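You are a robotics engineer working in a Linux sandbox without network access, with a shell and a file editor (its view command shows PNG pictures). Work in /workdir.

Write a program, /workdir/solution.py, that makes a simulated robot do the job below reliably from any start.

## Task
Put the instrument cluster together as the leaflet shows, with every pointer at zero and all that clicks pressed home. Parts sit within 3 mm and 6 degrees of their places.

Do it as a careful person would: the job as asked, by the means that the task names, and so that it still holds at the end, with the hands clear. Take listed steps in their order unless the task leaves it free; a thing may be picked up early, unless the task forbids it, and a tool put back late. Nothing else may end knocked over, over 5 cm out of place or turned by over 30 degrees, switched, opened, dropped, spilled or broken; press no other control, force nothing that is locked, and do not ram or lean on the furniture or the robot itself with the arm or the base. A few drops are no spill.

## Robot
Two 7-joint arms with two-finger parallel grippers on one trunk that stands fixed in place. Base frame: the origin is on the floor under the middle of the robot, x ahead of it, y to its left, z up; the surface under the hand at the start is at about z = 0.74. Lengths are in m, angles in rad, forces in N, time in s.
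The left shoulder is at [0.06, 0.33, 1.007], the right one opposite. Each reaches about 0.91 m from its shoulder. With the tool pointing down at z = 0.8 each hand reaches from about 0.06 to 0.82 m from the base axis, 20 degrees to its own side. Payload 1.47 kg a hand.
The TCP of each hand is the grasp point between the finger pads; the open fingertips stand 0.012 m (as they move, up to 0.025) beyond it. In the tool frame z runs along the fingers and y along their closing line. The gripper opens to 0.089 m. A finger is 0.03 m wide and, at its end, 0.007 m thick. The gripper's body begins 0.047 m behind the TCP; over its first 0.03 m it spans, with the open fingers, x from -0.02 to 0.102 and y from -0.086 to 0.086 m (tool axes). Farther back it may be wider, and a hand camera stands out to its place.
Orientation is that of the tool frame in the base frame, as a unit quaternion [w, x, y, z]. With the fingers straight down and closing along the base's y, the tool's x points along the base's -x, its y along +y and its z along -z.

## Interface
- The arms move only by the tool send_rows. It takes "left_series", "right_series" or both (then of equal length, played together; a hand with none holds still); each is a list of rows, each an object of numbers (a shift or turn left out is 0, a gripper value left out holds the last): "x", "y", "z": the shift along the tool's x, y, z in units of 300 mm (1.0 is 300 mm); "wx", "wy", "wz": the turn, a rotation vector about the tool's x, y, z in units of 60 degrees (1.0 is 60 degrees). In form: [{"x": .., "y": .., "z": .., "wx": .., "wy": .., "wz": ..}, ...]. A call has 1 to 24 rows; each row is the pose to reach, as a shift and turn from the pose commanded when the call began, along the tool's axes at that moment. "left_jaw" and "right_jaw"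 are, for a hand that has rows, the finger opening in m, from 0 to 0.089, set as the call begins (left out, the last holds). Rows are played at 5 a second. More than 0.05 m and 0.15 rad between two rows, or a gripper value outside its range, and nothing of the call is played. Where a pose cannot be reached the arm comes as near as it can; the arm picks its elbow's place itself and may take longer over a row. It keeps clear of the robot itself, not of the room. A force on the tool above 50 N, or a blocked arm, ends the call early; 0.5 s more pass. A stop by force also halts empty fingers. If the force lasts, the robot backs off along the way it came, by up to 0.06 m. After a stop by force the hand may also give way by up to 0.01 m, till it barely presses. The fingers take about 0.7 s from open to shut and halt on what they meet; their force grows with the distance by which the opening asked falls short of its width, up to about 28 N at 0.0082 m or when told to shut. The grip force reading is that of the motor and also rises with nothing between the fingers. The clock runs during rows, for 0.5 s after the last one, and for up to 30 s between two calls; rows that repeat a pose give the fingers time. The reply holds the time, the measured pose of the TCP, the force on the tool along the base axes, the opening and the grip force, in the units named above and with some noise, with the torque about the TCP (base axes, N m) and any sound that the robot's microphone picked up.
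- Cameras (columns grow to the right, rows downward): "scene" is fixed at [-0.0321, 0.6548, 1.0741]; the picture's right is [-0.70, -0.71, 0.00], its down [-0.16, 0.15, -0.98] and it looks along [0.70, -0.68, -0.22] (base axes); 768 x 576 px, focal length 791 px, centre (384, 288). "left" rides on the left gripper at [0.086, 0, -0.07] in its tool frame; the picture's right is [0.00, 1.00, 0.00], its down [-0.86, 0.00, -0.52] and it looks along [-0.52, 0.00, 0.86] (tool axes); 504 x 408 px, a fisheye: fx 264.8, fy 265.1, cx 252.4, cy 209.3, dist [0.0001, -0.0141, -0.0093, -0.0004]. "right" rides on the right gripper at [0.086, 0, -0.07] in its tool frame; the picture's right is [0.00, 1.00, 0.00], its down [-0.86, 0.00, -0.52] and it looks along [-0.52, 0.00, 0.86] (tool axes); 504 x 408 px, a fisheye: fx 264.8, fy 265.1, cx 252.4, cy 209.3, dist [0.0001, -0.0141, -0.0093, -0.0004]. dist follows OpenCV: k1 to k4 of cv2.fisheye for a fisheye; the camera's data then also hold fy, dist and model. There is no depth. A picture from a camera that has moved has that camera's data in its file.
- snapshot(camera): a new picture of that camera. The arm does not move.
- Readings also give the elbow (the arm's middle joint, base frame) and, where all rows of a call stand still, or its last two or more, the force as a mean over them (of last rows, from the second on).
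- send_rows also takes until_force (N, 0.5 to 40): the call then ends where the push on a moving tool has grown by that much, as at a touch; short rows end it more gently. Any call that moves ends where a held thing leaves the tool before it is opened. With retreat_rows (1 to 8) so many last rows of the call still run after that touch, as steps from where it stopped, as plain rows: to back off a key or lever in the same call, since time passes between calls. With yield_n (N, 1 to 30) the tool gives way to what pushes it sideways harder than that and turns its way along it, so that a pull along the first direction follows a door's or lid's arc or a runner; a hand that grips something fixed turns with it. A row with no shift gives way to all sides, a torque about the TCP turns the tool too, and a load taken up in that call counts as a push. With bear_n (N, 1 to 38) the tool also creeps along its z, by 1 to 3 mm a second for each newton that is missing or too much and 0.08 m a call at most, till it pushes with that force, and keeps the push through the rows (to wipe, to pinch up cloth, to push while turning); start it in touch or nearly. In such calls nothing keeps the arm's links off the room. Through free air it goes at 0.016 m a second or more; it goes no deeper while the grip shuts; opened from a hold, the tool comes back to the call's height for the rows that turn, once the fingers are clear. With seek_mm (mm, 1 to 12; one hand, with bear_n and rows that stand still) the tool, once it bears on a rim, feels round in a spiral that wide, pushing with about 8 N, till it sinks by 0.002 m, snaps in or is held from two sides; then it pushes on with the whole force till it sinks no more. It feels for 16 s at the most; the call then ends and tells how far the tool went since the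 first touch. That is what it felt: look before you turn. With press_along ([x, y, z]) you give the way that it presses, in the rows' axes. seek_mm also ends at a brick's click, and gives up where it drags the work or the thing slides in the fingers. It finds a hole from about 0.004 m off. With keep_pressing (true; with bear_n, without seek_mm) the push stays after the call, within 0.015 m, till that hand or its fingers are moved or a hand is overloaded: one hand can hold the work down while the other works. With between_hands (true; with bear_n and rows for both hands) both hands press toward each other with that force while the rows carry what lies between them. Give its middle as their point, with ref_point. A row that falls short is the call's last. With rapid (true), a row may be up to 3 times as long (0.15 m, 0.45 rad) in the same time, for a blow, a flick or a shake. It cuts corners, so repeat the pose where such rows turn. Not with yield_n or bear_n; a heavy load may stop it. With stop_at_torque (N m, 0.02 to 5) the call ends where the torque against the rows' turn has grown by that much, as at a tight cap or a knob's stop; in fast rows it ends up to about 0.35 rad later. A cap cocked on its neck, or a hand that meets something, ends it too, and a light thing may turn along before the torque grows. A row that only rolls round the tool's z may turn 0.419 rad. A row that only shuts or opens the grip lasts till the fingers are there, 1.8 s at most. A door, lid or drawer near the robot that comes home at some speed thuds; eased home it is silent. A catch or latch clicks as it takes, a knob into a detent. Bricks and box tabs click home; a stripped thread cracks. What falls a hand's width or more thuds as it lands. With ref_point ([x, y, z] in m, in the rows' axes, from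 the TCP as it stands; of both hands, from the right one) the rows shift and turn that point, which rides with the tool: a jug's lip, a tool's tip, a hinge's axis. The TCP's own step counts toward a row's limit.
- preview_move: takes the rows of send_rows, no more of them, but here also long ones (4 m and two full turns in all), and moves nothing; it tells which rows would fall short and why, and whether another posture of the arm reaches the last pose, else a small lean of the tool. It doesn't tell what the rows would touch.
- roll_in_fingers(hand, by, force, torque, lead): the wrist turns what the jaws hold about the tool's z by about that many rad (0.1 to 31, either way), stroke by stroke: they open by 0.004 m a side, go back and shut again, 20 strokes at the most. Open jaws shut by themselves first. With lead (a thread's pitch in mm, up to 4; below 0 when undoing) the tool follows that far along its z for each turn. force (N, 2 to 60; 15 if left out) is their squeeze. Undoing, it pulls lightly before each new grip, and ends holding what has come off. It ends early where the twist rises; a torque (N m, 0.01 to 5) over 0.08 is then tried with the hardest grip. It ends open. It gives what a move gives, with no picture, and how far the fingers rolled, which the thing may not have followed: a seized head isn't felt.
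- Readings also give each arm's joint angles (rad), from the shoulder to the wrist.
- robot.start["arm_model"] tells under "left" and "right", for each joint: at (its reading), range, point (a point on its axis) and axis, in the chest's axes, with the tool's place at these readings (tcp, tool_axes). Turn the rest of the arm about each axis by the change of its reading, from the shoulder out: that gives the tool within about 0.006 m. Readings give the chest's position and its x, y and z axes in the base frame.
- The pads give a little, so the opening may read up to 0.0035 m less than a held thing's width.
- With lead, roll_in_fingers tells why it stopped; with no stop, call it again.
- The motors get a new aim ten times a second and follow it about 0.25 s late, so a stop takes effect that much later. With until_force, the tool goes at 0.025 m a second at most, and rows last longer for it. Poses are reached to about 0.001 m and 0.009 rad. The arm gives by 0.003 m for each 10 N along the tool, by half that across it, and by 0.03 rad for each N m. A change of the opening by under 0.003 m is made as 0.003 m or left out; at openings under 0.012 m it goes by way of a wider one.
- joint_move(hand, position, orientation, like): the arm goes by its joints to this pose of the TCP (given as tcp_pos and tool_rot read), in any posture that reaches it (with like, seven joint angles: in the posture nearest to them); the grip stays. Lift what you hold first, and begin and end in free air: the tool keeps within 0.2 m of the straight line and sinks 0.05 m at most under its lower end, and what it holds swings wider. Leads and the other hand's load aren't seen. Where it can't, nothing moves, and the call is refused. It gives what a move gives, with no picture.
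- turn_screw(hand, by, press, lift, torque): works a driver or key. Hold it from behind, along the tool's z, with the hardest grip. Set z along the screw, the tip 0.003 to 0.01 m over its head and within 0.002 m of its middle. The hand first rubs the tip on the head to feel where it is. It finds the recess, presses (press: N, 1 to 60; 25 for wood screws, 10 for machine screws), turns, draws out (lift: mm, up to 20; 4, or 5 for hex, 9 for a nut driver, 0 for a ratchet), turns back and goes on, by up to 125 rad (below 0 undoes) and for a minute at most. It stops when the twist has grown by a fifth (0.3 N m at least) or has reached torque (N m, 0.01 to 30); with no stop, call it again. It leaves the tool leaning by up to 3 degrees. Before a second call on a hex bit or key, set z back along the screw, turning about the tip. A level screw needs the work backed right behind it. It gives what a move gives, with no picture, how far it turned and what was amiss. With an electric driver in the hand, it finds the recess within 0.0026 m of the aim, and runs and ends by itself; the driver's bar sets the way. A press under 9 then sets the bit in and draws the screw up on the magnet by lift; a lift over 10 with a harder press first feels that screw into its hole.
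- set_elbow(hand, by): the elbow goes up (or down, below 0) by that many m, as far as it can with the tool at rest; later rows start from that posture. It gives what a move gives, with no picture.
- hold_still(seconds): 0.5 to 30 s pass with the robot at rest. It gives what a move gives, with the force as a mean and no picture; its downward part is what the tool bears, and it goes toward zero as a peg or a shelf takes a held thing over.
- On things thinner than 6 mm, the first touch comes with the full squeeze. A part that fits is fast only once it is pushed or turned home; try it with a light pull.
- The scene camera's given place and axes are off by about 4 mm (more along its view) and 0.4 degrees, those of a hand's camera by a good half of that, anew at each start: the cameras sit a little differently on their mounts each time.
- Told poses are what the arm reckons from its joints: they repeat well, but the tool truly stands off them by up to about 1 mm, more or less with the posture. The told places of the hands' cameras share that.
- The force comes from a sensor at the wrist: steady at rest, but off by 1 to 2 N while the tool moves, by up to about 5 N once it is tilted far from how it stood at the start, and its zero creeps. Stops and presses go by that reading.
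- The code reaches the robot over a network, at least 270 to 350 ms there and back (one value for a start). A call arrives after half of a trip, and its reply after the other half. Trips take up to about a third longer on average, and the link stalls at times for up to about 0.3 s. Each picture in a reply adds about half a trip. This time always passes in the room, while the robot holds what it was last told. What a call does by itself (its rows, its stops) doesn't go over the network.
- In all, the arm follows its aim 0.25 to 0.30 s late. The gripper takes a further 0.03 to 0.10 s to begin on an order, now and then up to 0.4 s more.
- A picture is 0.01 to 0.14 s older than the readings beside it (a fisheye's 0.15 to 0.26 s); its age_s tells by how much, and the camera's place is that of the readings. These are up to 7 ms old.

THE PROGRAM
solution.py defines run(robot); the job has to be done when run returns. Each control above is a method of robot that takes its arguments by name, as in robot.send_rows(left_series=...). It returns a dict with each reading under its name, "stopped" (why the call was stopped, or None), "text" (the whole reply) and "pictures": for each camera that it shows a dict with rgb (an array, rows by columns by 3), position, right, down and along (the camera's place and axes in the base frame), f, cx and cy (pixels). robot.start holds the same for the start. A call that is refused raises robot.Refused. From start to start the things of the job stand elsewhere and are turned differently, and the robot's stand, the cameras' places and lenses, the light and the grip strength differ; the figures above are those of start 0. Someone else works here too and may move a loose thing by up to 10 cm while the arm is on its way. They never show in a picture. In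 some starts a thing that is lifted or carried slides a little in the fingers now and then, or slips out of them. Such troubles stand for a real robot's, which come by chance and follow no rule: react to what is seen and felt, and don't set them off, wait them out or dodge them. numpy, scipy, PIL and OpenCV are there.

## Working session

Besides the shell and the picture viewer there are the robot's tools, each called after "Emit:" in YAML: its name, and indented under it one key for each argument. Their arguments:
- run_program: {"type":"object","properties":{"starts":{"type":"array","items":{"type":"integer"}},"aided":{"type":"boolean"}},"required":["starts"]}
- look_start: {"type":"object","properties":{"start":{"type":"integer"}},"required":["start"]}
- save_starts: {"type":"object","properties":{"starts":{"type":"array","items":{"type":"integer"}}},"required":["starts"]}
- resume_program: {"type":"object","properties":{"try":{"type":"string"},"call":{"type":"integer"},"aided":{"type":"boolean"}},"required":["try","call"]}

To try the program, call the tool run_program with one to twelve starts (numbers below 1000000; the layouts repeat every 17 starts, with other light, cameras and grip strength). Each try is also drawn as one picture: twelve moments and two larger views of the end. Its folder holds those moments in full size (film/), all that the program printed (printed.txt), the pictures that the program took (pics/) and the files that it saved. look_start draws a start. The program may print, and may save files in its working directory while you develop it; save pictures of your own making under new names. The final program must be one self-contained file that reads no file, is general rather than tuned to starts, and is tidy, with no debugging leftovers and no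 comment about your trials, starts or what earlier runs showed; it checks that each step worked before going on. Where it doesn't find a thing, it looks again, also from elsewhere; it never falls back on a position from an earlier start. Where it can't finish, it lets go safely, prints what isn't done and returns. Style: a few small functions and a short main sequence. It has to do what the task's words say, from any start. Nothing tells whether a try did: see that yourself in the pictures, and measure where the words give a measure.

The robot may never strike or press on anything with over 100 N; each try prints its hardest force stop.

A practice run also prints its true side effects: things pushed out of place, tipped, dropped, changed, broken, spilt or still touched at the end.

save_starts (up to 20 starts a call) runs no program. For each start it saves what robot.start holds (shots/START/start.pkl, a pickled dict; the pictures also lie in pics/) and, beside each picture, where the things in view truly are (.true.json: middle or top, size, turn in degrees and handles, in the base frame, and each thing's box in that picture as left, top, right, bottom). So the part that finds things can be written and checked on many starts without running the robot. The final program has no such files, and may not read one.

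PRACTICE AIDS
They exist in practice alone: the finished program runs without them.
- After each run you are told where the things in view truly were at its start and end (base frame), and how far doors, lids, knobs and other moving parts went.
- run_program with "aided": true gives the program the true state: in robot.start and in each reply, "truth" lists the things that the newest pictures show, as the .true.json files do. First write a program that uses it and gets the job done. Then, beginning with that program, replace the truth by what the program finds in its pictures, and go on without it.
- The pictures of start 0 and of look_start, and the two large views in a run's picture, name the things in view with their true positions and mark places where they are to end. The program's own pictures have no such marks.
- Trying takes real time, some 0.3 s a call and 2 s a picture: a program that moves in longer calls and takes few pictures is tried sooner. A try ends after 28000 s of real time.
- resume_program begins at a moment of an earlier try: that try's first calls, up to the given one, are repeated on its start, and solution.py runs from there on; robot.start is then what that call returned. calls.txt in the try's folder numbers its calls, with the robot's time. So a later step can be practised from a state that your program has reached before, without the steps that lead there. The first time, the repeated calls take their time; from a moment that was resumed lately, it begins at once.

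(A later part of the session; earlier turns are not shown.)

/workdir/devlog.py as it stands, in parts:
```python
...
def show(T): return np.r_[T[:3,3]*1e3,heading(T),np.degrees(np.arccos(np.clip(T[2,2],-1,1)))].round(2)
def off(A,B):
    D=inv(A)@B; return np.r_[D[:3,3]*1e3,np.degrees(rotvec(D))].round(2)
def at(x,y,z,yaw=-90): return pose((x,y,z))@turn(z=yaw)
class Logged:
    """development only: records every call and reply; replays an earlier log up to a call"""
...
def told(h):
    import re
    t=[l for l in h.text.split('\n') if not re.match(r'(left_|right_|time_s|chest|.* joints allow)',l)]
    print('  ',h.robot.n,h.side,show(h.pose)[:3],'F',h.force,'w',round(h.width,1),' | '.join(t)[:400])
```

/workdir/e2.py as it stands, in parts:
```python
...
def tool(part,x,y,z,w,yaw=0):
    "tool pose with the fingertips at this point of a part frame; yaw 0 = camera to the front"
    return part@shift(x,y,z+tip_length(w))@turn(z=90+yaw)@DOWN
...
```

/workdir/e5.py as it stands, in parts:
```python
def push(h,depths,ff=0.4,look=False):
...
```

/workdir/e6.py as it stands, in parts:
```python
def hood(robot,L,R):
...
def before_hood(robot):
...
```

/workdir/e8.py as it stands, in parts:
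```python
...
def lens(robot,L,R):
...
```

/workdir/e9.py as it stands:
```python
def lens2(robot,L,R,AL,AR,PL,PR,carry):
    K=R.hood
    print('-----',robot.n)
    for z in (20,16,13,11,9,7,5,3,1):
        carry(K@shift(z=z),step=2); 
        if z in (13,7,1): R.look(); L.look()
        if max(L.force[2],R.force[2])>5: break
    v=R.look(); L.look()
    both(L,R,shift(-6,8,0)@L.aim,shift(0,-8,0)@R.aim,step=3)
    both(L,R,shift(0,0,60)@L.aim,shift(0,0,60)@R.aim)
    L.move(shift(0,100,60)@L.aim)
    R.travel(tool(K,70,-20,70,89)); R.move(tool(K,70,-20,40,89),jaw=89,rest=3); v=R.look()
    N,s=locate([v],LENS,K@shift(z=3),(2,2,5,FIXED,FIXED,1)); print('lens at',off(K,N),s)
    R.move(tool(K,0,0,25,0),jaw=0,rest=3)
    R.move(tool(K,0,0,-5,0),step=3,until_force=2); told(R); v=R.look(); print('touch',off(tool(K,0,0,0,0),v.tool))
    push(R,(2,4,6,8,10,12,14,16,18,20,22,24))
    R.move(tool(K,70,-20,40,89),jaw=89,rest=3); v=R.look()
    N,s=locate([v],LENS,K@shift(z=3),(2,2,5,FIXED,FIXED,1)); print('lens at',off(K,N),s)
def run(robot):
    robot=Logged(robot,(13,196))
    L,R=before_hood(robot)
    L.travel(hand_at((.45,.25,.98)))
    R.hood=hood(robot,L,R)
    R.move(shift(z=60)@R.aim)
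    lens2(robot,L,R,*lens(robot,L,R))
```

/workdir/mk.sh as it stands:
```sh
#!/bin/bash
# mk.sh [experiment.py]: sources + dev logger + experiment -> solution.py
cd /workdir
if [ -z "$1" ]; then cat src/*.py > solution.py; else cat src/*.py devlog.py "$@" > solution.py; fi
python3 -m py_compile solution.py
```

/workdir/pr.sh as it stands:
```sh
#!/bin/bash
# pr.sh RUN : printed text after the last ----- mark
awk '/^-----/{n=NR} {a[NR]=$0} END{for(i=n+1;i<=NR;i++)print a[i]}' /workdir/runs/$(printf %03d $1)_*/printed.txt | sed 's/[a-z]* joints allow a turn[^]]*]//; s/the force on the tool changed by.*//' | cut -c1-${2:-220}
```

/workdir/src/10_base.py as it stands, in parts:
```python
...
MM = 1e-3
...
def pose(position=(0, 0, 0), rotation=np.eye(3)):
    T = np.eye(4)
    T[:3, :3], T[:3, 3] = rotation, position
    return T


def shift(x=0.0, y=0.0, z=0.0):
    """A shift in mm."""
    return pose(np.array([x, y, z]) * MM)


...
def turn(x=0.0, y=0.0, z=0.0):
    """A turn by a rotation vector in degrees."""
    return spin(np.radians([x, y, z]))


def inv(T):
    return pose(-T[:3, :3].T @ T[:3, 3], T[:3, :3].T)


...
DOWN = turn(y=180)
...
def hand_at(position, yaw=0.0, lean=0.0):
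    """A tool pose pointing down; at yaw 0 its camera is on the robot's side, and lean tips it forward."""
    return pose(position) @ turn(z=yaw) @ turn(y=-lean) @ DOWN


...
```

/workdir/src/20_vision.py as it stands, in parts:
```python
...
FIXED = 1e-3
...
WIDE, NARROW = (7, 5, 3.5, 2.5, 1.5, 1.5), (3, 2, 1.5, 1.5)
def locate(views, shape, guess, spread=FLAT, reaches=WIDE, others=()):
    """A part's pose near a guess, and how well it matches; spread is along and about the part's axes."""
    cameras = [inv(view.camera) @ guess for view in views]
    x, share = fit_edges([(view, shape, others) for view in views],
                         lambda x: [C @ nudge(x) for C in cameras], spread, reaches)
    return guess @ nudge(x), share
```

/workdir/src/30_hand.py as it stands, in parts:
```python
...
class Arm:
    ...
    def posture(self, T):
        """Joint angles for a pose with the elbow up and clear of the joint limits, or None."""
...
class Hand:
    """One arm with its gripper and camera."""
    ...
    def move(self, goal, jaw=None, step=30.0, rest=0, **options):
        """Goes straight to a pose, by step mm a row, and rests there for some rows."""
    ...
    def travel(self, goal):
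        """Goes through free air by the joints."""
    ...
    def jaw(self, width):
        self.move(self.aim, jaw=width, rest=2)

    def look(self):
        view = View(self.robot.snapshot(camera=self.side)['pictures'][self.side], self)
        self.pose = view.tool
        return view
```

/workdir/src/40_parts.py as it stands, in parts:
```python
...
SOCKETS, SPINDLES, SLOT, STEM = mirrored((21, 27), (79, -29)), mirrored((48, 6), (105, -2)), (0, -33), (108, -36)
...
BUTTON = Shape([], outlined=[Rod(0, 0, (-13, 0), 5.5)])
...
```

View /workdir/v/a.png

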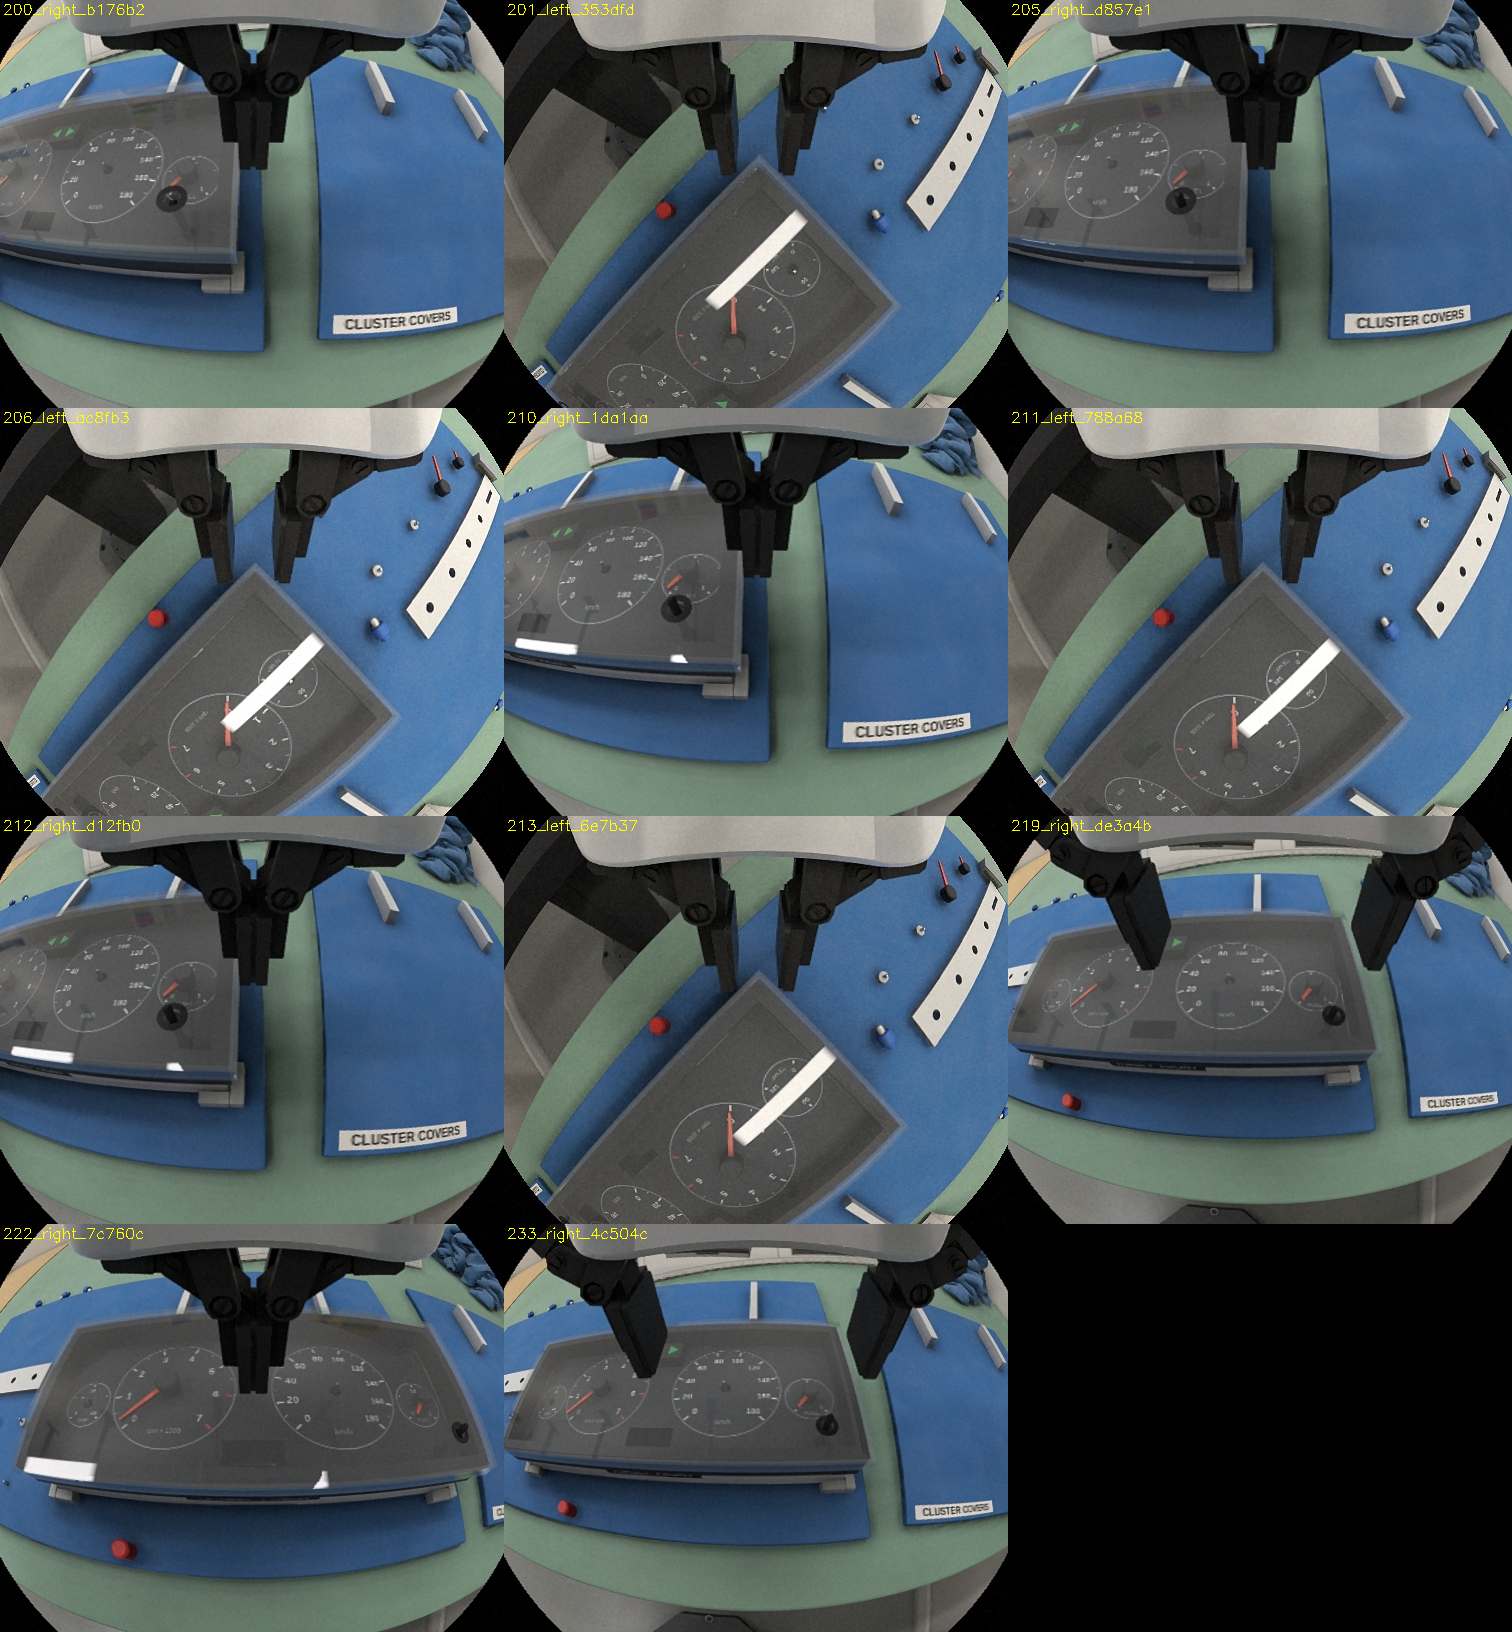

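```bash
cd /workdir
cat > e10.py <<'EOF'
def button(robot,L,R):
    K=R.hood
    print('-----',robot.n)
    for x,y in ((-120,-48),(120,48),(-120,48),(0,-51)):
        R.move(tool(K,x,y,30,0),jaw=0,rest=1)
        R.move(tool(K,x,y,-5,0),step=3,until_force=2); told(R); v=R.look(); print('touch',off(tool(K,x,y,0,0),v.tool))
        push(R,(8,16,22))
        R.move(tool(K,x,y,30,0))
    B=at(.42,-.009,.761)
    R.move(tool(B,0,0,100,24,-20),jaw=24); R.move(tool(B,0,0,30,24,-20),rest=3); v=R.look()
    B,s=locate([v],BUTTON,B,(3,3,.3,FIXED,FIXED,FIXED)); print('button',show(B),s)
    R.move(tool(B,0,0,-8,11,-20),step=8,rest=2); R.jaw(0); told(R); v=R.look(); G=inv(v.tool)@B
    R.move(shift(z=100)@R.aim,rest=3); v=R.look()
    B,s=locate([v],BUTTON,v.tool@G,(1,1,.3,FIXED,FIXED,FIXED),NARROW); print('in hand',off(v.tool@G,B),s); G=inv(v.tool)@B
    S=R.circuit@shift(*STEM,50)
    R.move(S@shift(z=40)@inv(G),rest=3); R.look()
    R.move(S@shift(z=17)@inv(G),step=5,rest=3); v=R.look(); print('above',off(S,v.tool@G))
    R.move(S@shift(z=-2)@inv(G),step=2,until_force=1.5); told(R); v=R.look(); print('touch',off(S,v.tool@G))
    push(R,(2,4,6,8,10,12,15,18)); v=R.look(); print('pushed',off(S,v.tool@G))
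    R.jaw(22); R.move(shift(z=40)@R.aim,rest=3); v=R.look()
def run(robot):
    robot=Logged(robot,(14,233))
    L,R=before_hood(robot)
    L.travel(hand_at((.45,.25,.98)))
    R.hood=hood(robot,L,R)
    R.move(shift(z=60)@R.aim)
    lens2(robot,L,R,*lens(robot,L,R))
    button(robot,L,R)
EOF
./mk.sh e2.py e5.py e6.py e8.py e9.py e10.py
```

```text
(no output)
```

Emit:
resume_program:
  try: "014_start0"
  call: 233
  aided: true

```text
start 0: the program ran to its end; ended at 549 s after 59 calls; force stops 0; side effects: none; picture: runs/015_start0/film.png
truly, at the start (base frame, m): cluster circuit board middle [0.653, -0.08, 0.786], turned -90.0 degrees; dial plate middle [0.653, 0.205, 0.763], turned -90.0 degrees; blue dial lamp middle [0.532, 0.091, 0.754], turned -98.0 degrees; blue dial lamp middle [0.734, 0.271, 0.746], turned -10.0 degrees; mileage display middle [0.534, 0.339, 0.756], turned 18.0 degrees; long orange pointer middle [0.494, 0.129, 0.759], turned -90.0 degrees; long orange pointer middle [0.494, 0.237, 0.759], turned -90.0 degrees; short orange pointer middle [0.5, 0.177, 0.759], turned -90.0 degrees; short orange pointer middle [0.5, 0.285, 0.759], turned -90.0 degrees; black cluster hood middle [0.487, -0.408, 0.759], turned -96.0 degrees; clear cluster lens middle [0.634, -0.424, 0.763], turned -96.0 degrees; red trip button middle [0.42, -0.009, 0.754], turned -32.0 degrees; cluster housing middle [0.503, -0.08, 0.763], turned -90.0 degrees; wide blue kit board middle [0.565, 0.058, 0.75], turned -90.0 degrees; small blue kit board middle [0.554, -0.415, 0.753], turned -96.0 degrees
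truly, at the end (base frame, m): cluster circuit board middle [0.504, -0.079, 0.782], turned -90.0 degrees; dial plate middle [0.504, -0.079, 0.773], turned -90.0 degrees; blue dial lamp middle [0.532, 0.091, 0.754], turned -98.0 degrees; blue dial lamp middle [0.728, 0.155, 0.746], turned -29.0 degrees; blue dial lamp middle [0.73, 0.202, 0.746], turned -60.0 degrees; blue dial lamp middle [0.734, 0.271, 0.746], turned -10.0 degrees; mileage display middle [0.534, 0.339, 0.756], turned 18.0 degrees; long orange pointer middle [0.502, -0.022, 0.783], turned -90.0 degrees; long orange pointer middle [0.494, 0.237, 0.759], turned -90.0 degrees; short orange pointer middle [0.498, -0.181, 0.783], turned -83.0 degrees; short orange pointer middle [0.5, 0.285, 0.759], turned -90.0 degrees; black cluster hood middle [0.504, -0.079, 0.784], turned -90.0 degrees; clear cluster lens middle [0.504, -0.079, 0.792], turned -90.0 degrees; red trip button middle [0.467, -0.186, 0.807], turned -36.0 degrees; cluster housing middle [0.504, -0.079, 0.763], turned -90.0 degrees; wide blue kit board middle [0.565, 0.058, 0.75], turned -90.0 degrees
5 -199.9  822.3] F [ 0.  -2.2 23.3] w 0.0 
   d 22 sunk 0.7   247 right [ 550.6 -199.9  822.2] F [-0.8 -2.5 32.3] w 0.0 
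   248 right [ 550.7 -199.5  822.8] F [-0.4 -1.   3.3] w 0.0 
   251 right [550.5  40.9 822.9] F [-0.3  0.1  1.1] w 0.0 stopped in row 12 (right hand): the force on the tool changed by as much as was asked; the commanded pose now lies on the row's line, as far along as the tool got
touch [ 0.22  0.43 -1.47 -0.11 -0.    0.11]
   d 8 sunk 0.6   253 right [550.3  40.6 822.6] F [-0.3  0.4 11. ] w 0.0 
   d 16 sunk 0.8   254 right [550.1  40.5 822.4] F [ 0.6 -0.2 20.7] w 0.0 
   d 22 sunk 0.8   255 right [549.9  40.4 822.4] F [ 0.4 -0.3 26.5] w 0.0 
   256 right [550.1  40.8 822.9] F [-0.4 -0.6  3.3] w 0.0 
   259 right [451.2 -79.2 822.9] F [-0.2 -0.5  0.9] w 0.0 stopped in row 12 (right hand): the force on the tool changed by as much as was asked; the commanded pose now lies on the row's line, as far along as the tool got
touch [ 0.44  0.28 -1.92 -0.1  -0.04  0.11]
   d 8 sunk 0.7   261 right [451.  -79.3 822.5] F [-2.1 -0.7 13.7] w 0.0 
   d 16 sunk 1.0   262 right [451.1 -79.3 822.2] F [-3.1 -1.7 25.1] w 0.0 
   d 22 sunk 1.1   263 right [451.  -79.3 822.1] F [-4.2 -3.4 35.4] w 0.0 
   264 right [451.5 -79.1 822.7] F [-1.1 -0.8  3.3] w 0.0 
button [419.44  -8.8  760.94 -90.     0.  ] 0.8
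   270 right [418.7  -8.6 778.4] F [-0.3 -0.1  0.7] w 11.2 
in hand [ 0.39  0.71  0.08  0.   -0.   -0.  ] 0.45
above [ 0.72 -0.3  16.88 -0.07 -0.11 -0.07]
   278 right [ 466.  -186.7  830.2] F [-0.1 -0.4 -0.4] w 11.2 heard: snap | stopped in row 8 (right hand): the force on the tool changed by as much as was asked; the commanded pose now lies on the row's line, as far along as the tool got
touch [ 0.58 -0.22  5.51 -0.14 -0.15 -0.06]
   d 2 sunk 1.0   280 right [ 465.5 -186.2  830. ] F [-0.6 -0.8  3.3] w 11.2 
   d 4 sunk 1.0   281 right [ 465.6 -186.4  830. ] F [-1.1 -0.4  6.2] w 10.9 
   d 6 sunk 1.1   282 right [ 465.7 -186.4  829.9] F [-2.6 -1.  10.4] w 10.9 
   d 8 sunk 1.1   283 right [ 465.7 -186.3  829.9] F [-2.2 -1.6 13.5] w 10.9 
   d 10 sunk 1.2   284 right [ 465.7 -186.4  829.8] F [-2.  -0.8 14.3] w 10.9 
   d 12 sunk 1.3   285 right [ 465.9 -186.3  829.7] F [-3.7 -1.7 18.5] w 10.9 
   d 15 sunk 1.4   286 right [ 465.8 -186.3  829.6] F [-2.6 -1.2 22.4] w 10.9 
   d 18 sunk 3.5   287 right [ 465.8 -186.1  827.5] F [-0.8 -1.4 23.9] w 10.9 
   288 right [ 466.2 -185.9  827.8] F [-0.1 -0.2  1.2] w 10.9 
pushed [-0.15 -0.14  2.35  0.06 -0.08  0.1 ]
```

```bash
cd /workdir; ./pr.sh 15
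```

```text
   235 right [454.3  40.5 823. ] F [-0.2 -0.4  1.1] w 0.0 stopped in row 12 (right hand): 
touch [ 0.41  0.07 -1.73 -0.1  -0.01  0.11]
   d 8 sunk 0.5   237 right [454.2  40.4 822.6] F [-1.3 -1.2 12.3] w 0.0 
   d 16 sunk 0.9   238 right [454.2  40.3 822.2] F [-1.6 -1.7 21.7] w 0.0 
   d 22 sunk 1.1   239 right [454.1  40.3 822. ] F [-3.2 -2.6 30.8] w 0.0 
   240 right [454.5  40.4 822.8] F [-1.1 -0.7  3.4] w 0.0 
   243 right [ 550.4 -199.9  823. ] F [ 0.  -0.5  1.2] w 0.0 stopped in row 12 (right hand): 
touch [-0.19 -0.19 -1.5  -0.1  -0.03  0.11]
   d 8 sunk 0.3   245 right [ 550.3 -200.   822.6] F [ 0.7 -0.9 12.4] w 0.0 
   d 16 sunk 0.6   246 right [ 550.5 -199.9  822.3] F [ 0.  -2.2 23.3] w 0.0 
   d 22 sunk 0.7   247 right [ 550.6 -199.9  822.2] F [-0.8 -2.5 32.3] w 0.0 
   248 right [ 550.7 -199.5  822.8] F [-0.4 -1.   3.3] w 0.0 
   251 right [550.5  40.9 822.9] F [-0.3  0.1  1.1] w 0.0 stopped in row 12 (right hand): 
touch [ 0.22  0.43 -1.47 -0.11 -0.    0.11]
   d 8 sunk 0.6   253 right [550.3  40.6 822.6] F [-0.3  0.4 11. ] w 0.0 
   d 16 sunk 0.8   254 right [550.1  40.5 822.4] F [ 0.6 -0.2 20.7] w 0.0 
   d 22 sunk 0.8   255 right [549.9  40.4 822.4] F [ 0.4 -0.3 26.5] w 0.0 
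   256 right [550.1  40.8 822.9] F [-0.4 -0.6  3.3] w 0.0 
   259 right [451.2 -79.2 822.9] F [-0.2 -0.5  0.9] w 0.0 stopped in row 12 (right hand): 
touch [ 0.44  0.28 -1.92 -0.1  -0.04  0.11]
   d 8 sunk 0.7   261 right [451.  -79.3 822.5] F [-2.1 -0.7 13.7] w 0.0 
   d 16 sunk 1.0   262 right [451.1 -79.3 822.2] F [-3.1 -1.7 25.1] w 0.0 
   d 22 sunk 1.1   263 right [451.  -79.3 822.1] F [-4.2 -3.4 35.4] w 0.0 
   264 right [451.5 -79.1 822.7] F [-1.1 -0.8  3.3] w 0.0 
button [419.44  -8.8  760.94 -90.     0.  ] 0.8
   270 right [418.7  -8.6 778.4] F [-0.3 -0.1  0.7] w 11.2 
in hand [ 0.39  0.71  0.08  0.   -0.   -0.  ] 0.45
above [ 0.72 -0.3  16.88 -0.07 -0.11 -0.07]
   278 right [ 466.  -186.7  830.2] F [-0.1 -0.4 -0.4] w 11.2 heard: snap | stopped in row 8 (right hand): 
touch [ 0.58 -0.22  5.51 -0.14 -0.15 -0.06]
   d 2 sunk 1.0   280 right [ 465.5 -186.2  830. ] F [-0.6 -0.8  3.3] w 11.2 
   d 4 sunk 1.0   281 right [ 465.6 -186.4  830. ] F [-1.1 -0.4  6.2] w 10.9 
   d 6 sunk 1.1   282 right [ 465.7 -186.4  829.9] F [-2.6 -1.  10.4] w 10.9 
   d 8 sunk 1.1   283 right [ 465.7 -186.3  829.9] F [-2.2 -1.6 13.5] w 10.9 
   d 10 sunk 1.2   284 right [ 465.7 -186.4  829.8] F [-2.  -0.8 14.3] w 10.9 
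   d 12 sunk 1.3   285 right [ 465.9 -186.3  829.7] F [-3.7 -1.7 18.5] w 10.9 
   d 15 sunk 1.4   286 right [ 465.8 -186.3  829.6] F [-2.6 -1.2 22.4] w 10.9 
   d 18 sunk 3.5   287 right [ 465.8 -186.1  827.5] F [-0.8 -1.4 23.9] w 10.9 
   288 right [ 466.2 -185.9  827.8] F [-0.1 -0.2  1.2] w 10.9 
pushed [-0.15 -0.14  2.35  0.06 -0.08  0.1 ]
```

```bash
cd /workdir
cat > e11.py <<'EOF'
def eye_at(h,p,yaw=180,leans=(20,10,30,0)):
    for lean in leans:
        T=pose(p)@turn(z=yaw)@turn(y=lean)@DOWN@shift(-86,0,70)
        if h.arm.posture(T) is not None: return T
    print('no pose',p)
def run(robot):
    robot=Logged(robot)
    L,R=Hand(robot,'left'),Hand(robot,'right')
    x,y,z=[t for t in robot.start['truth'] if t['name']=='cluster housing'][0]['centre']
    R.travel(eye_at(R,(0.42,-0.40,1.04))); robot.hold_still(seconds=.5); R.look()
    R.move(eye_at(R,(0.66,-0.40,1.04)),step=45,rest=2); R.look()
    first=True
    for dx,dy in ((-30,360),(100,360),(230,360),(200,110),(-30,110)):
        T=eye_at(L,(x+dx*MM,y+dy*MM,0.99))
        if first: L.travel(T); robot.hold_still(seconds=.5)
        else: L.move(T,step=45,rest=2)
        first=False; L.look()
    for h,o,s in ((L,R,1),(R,L,-1)):
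        if h is R: L.move(eye_at(L,(0.5,0.45,1.04)),step=45)
        h.move(eye_at(h,(x+0.10,y,0.99)),step=45,rest=2); h.look()
        h.travel(hand_at((x+.057,y+s*.02,.90),s*70)); robot.hold_still(seconds=.5); h.look()
EOF
./mk.sh e11.py
```

```text
(no output)
```

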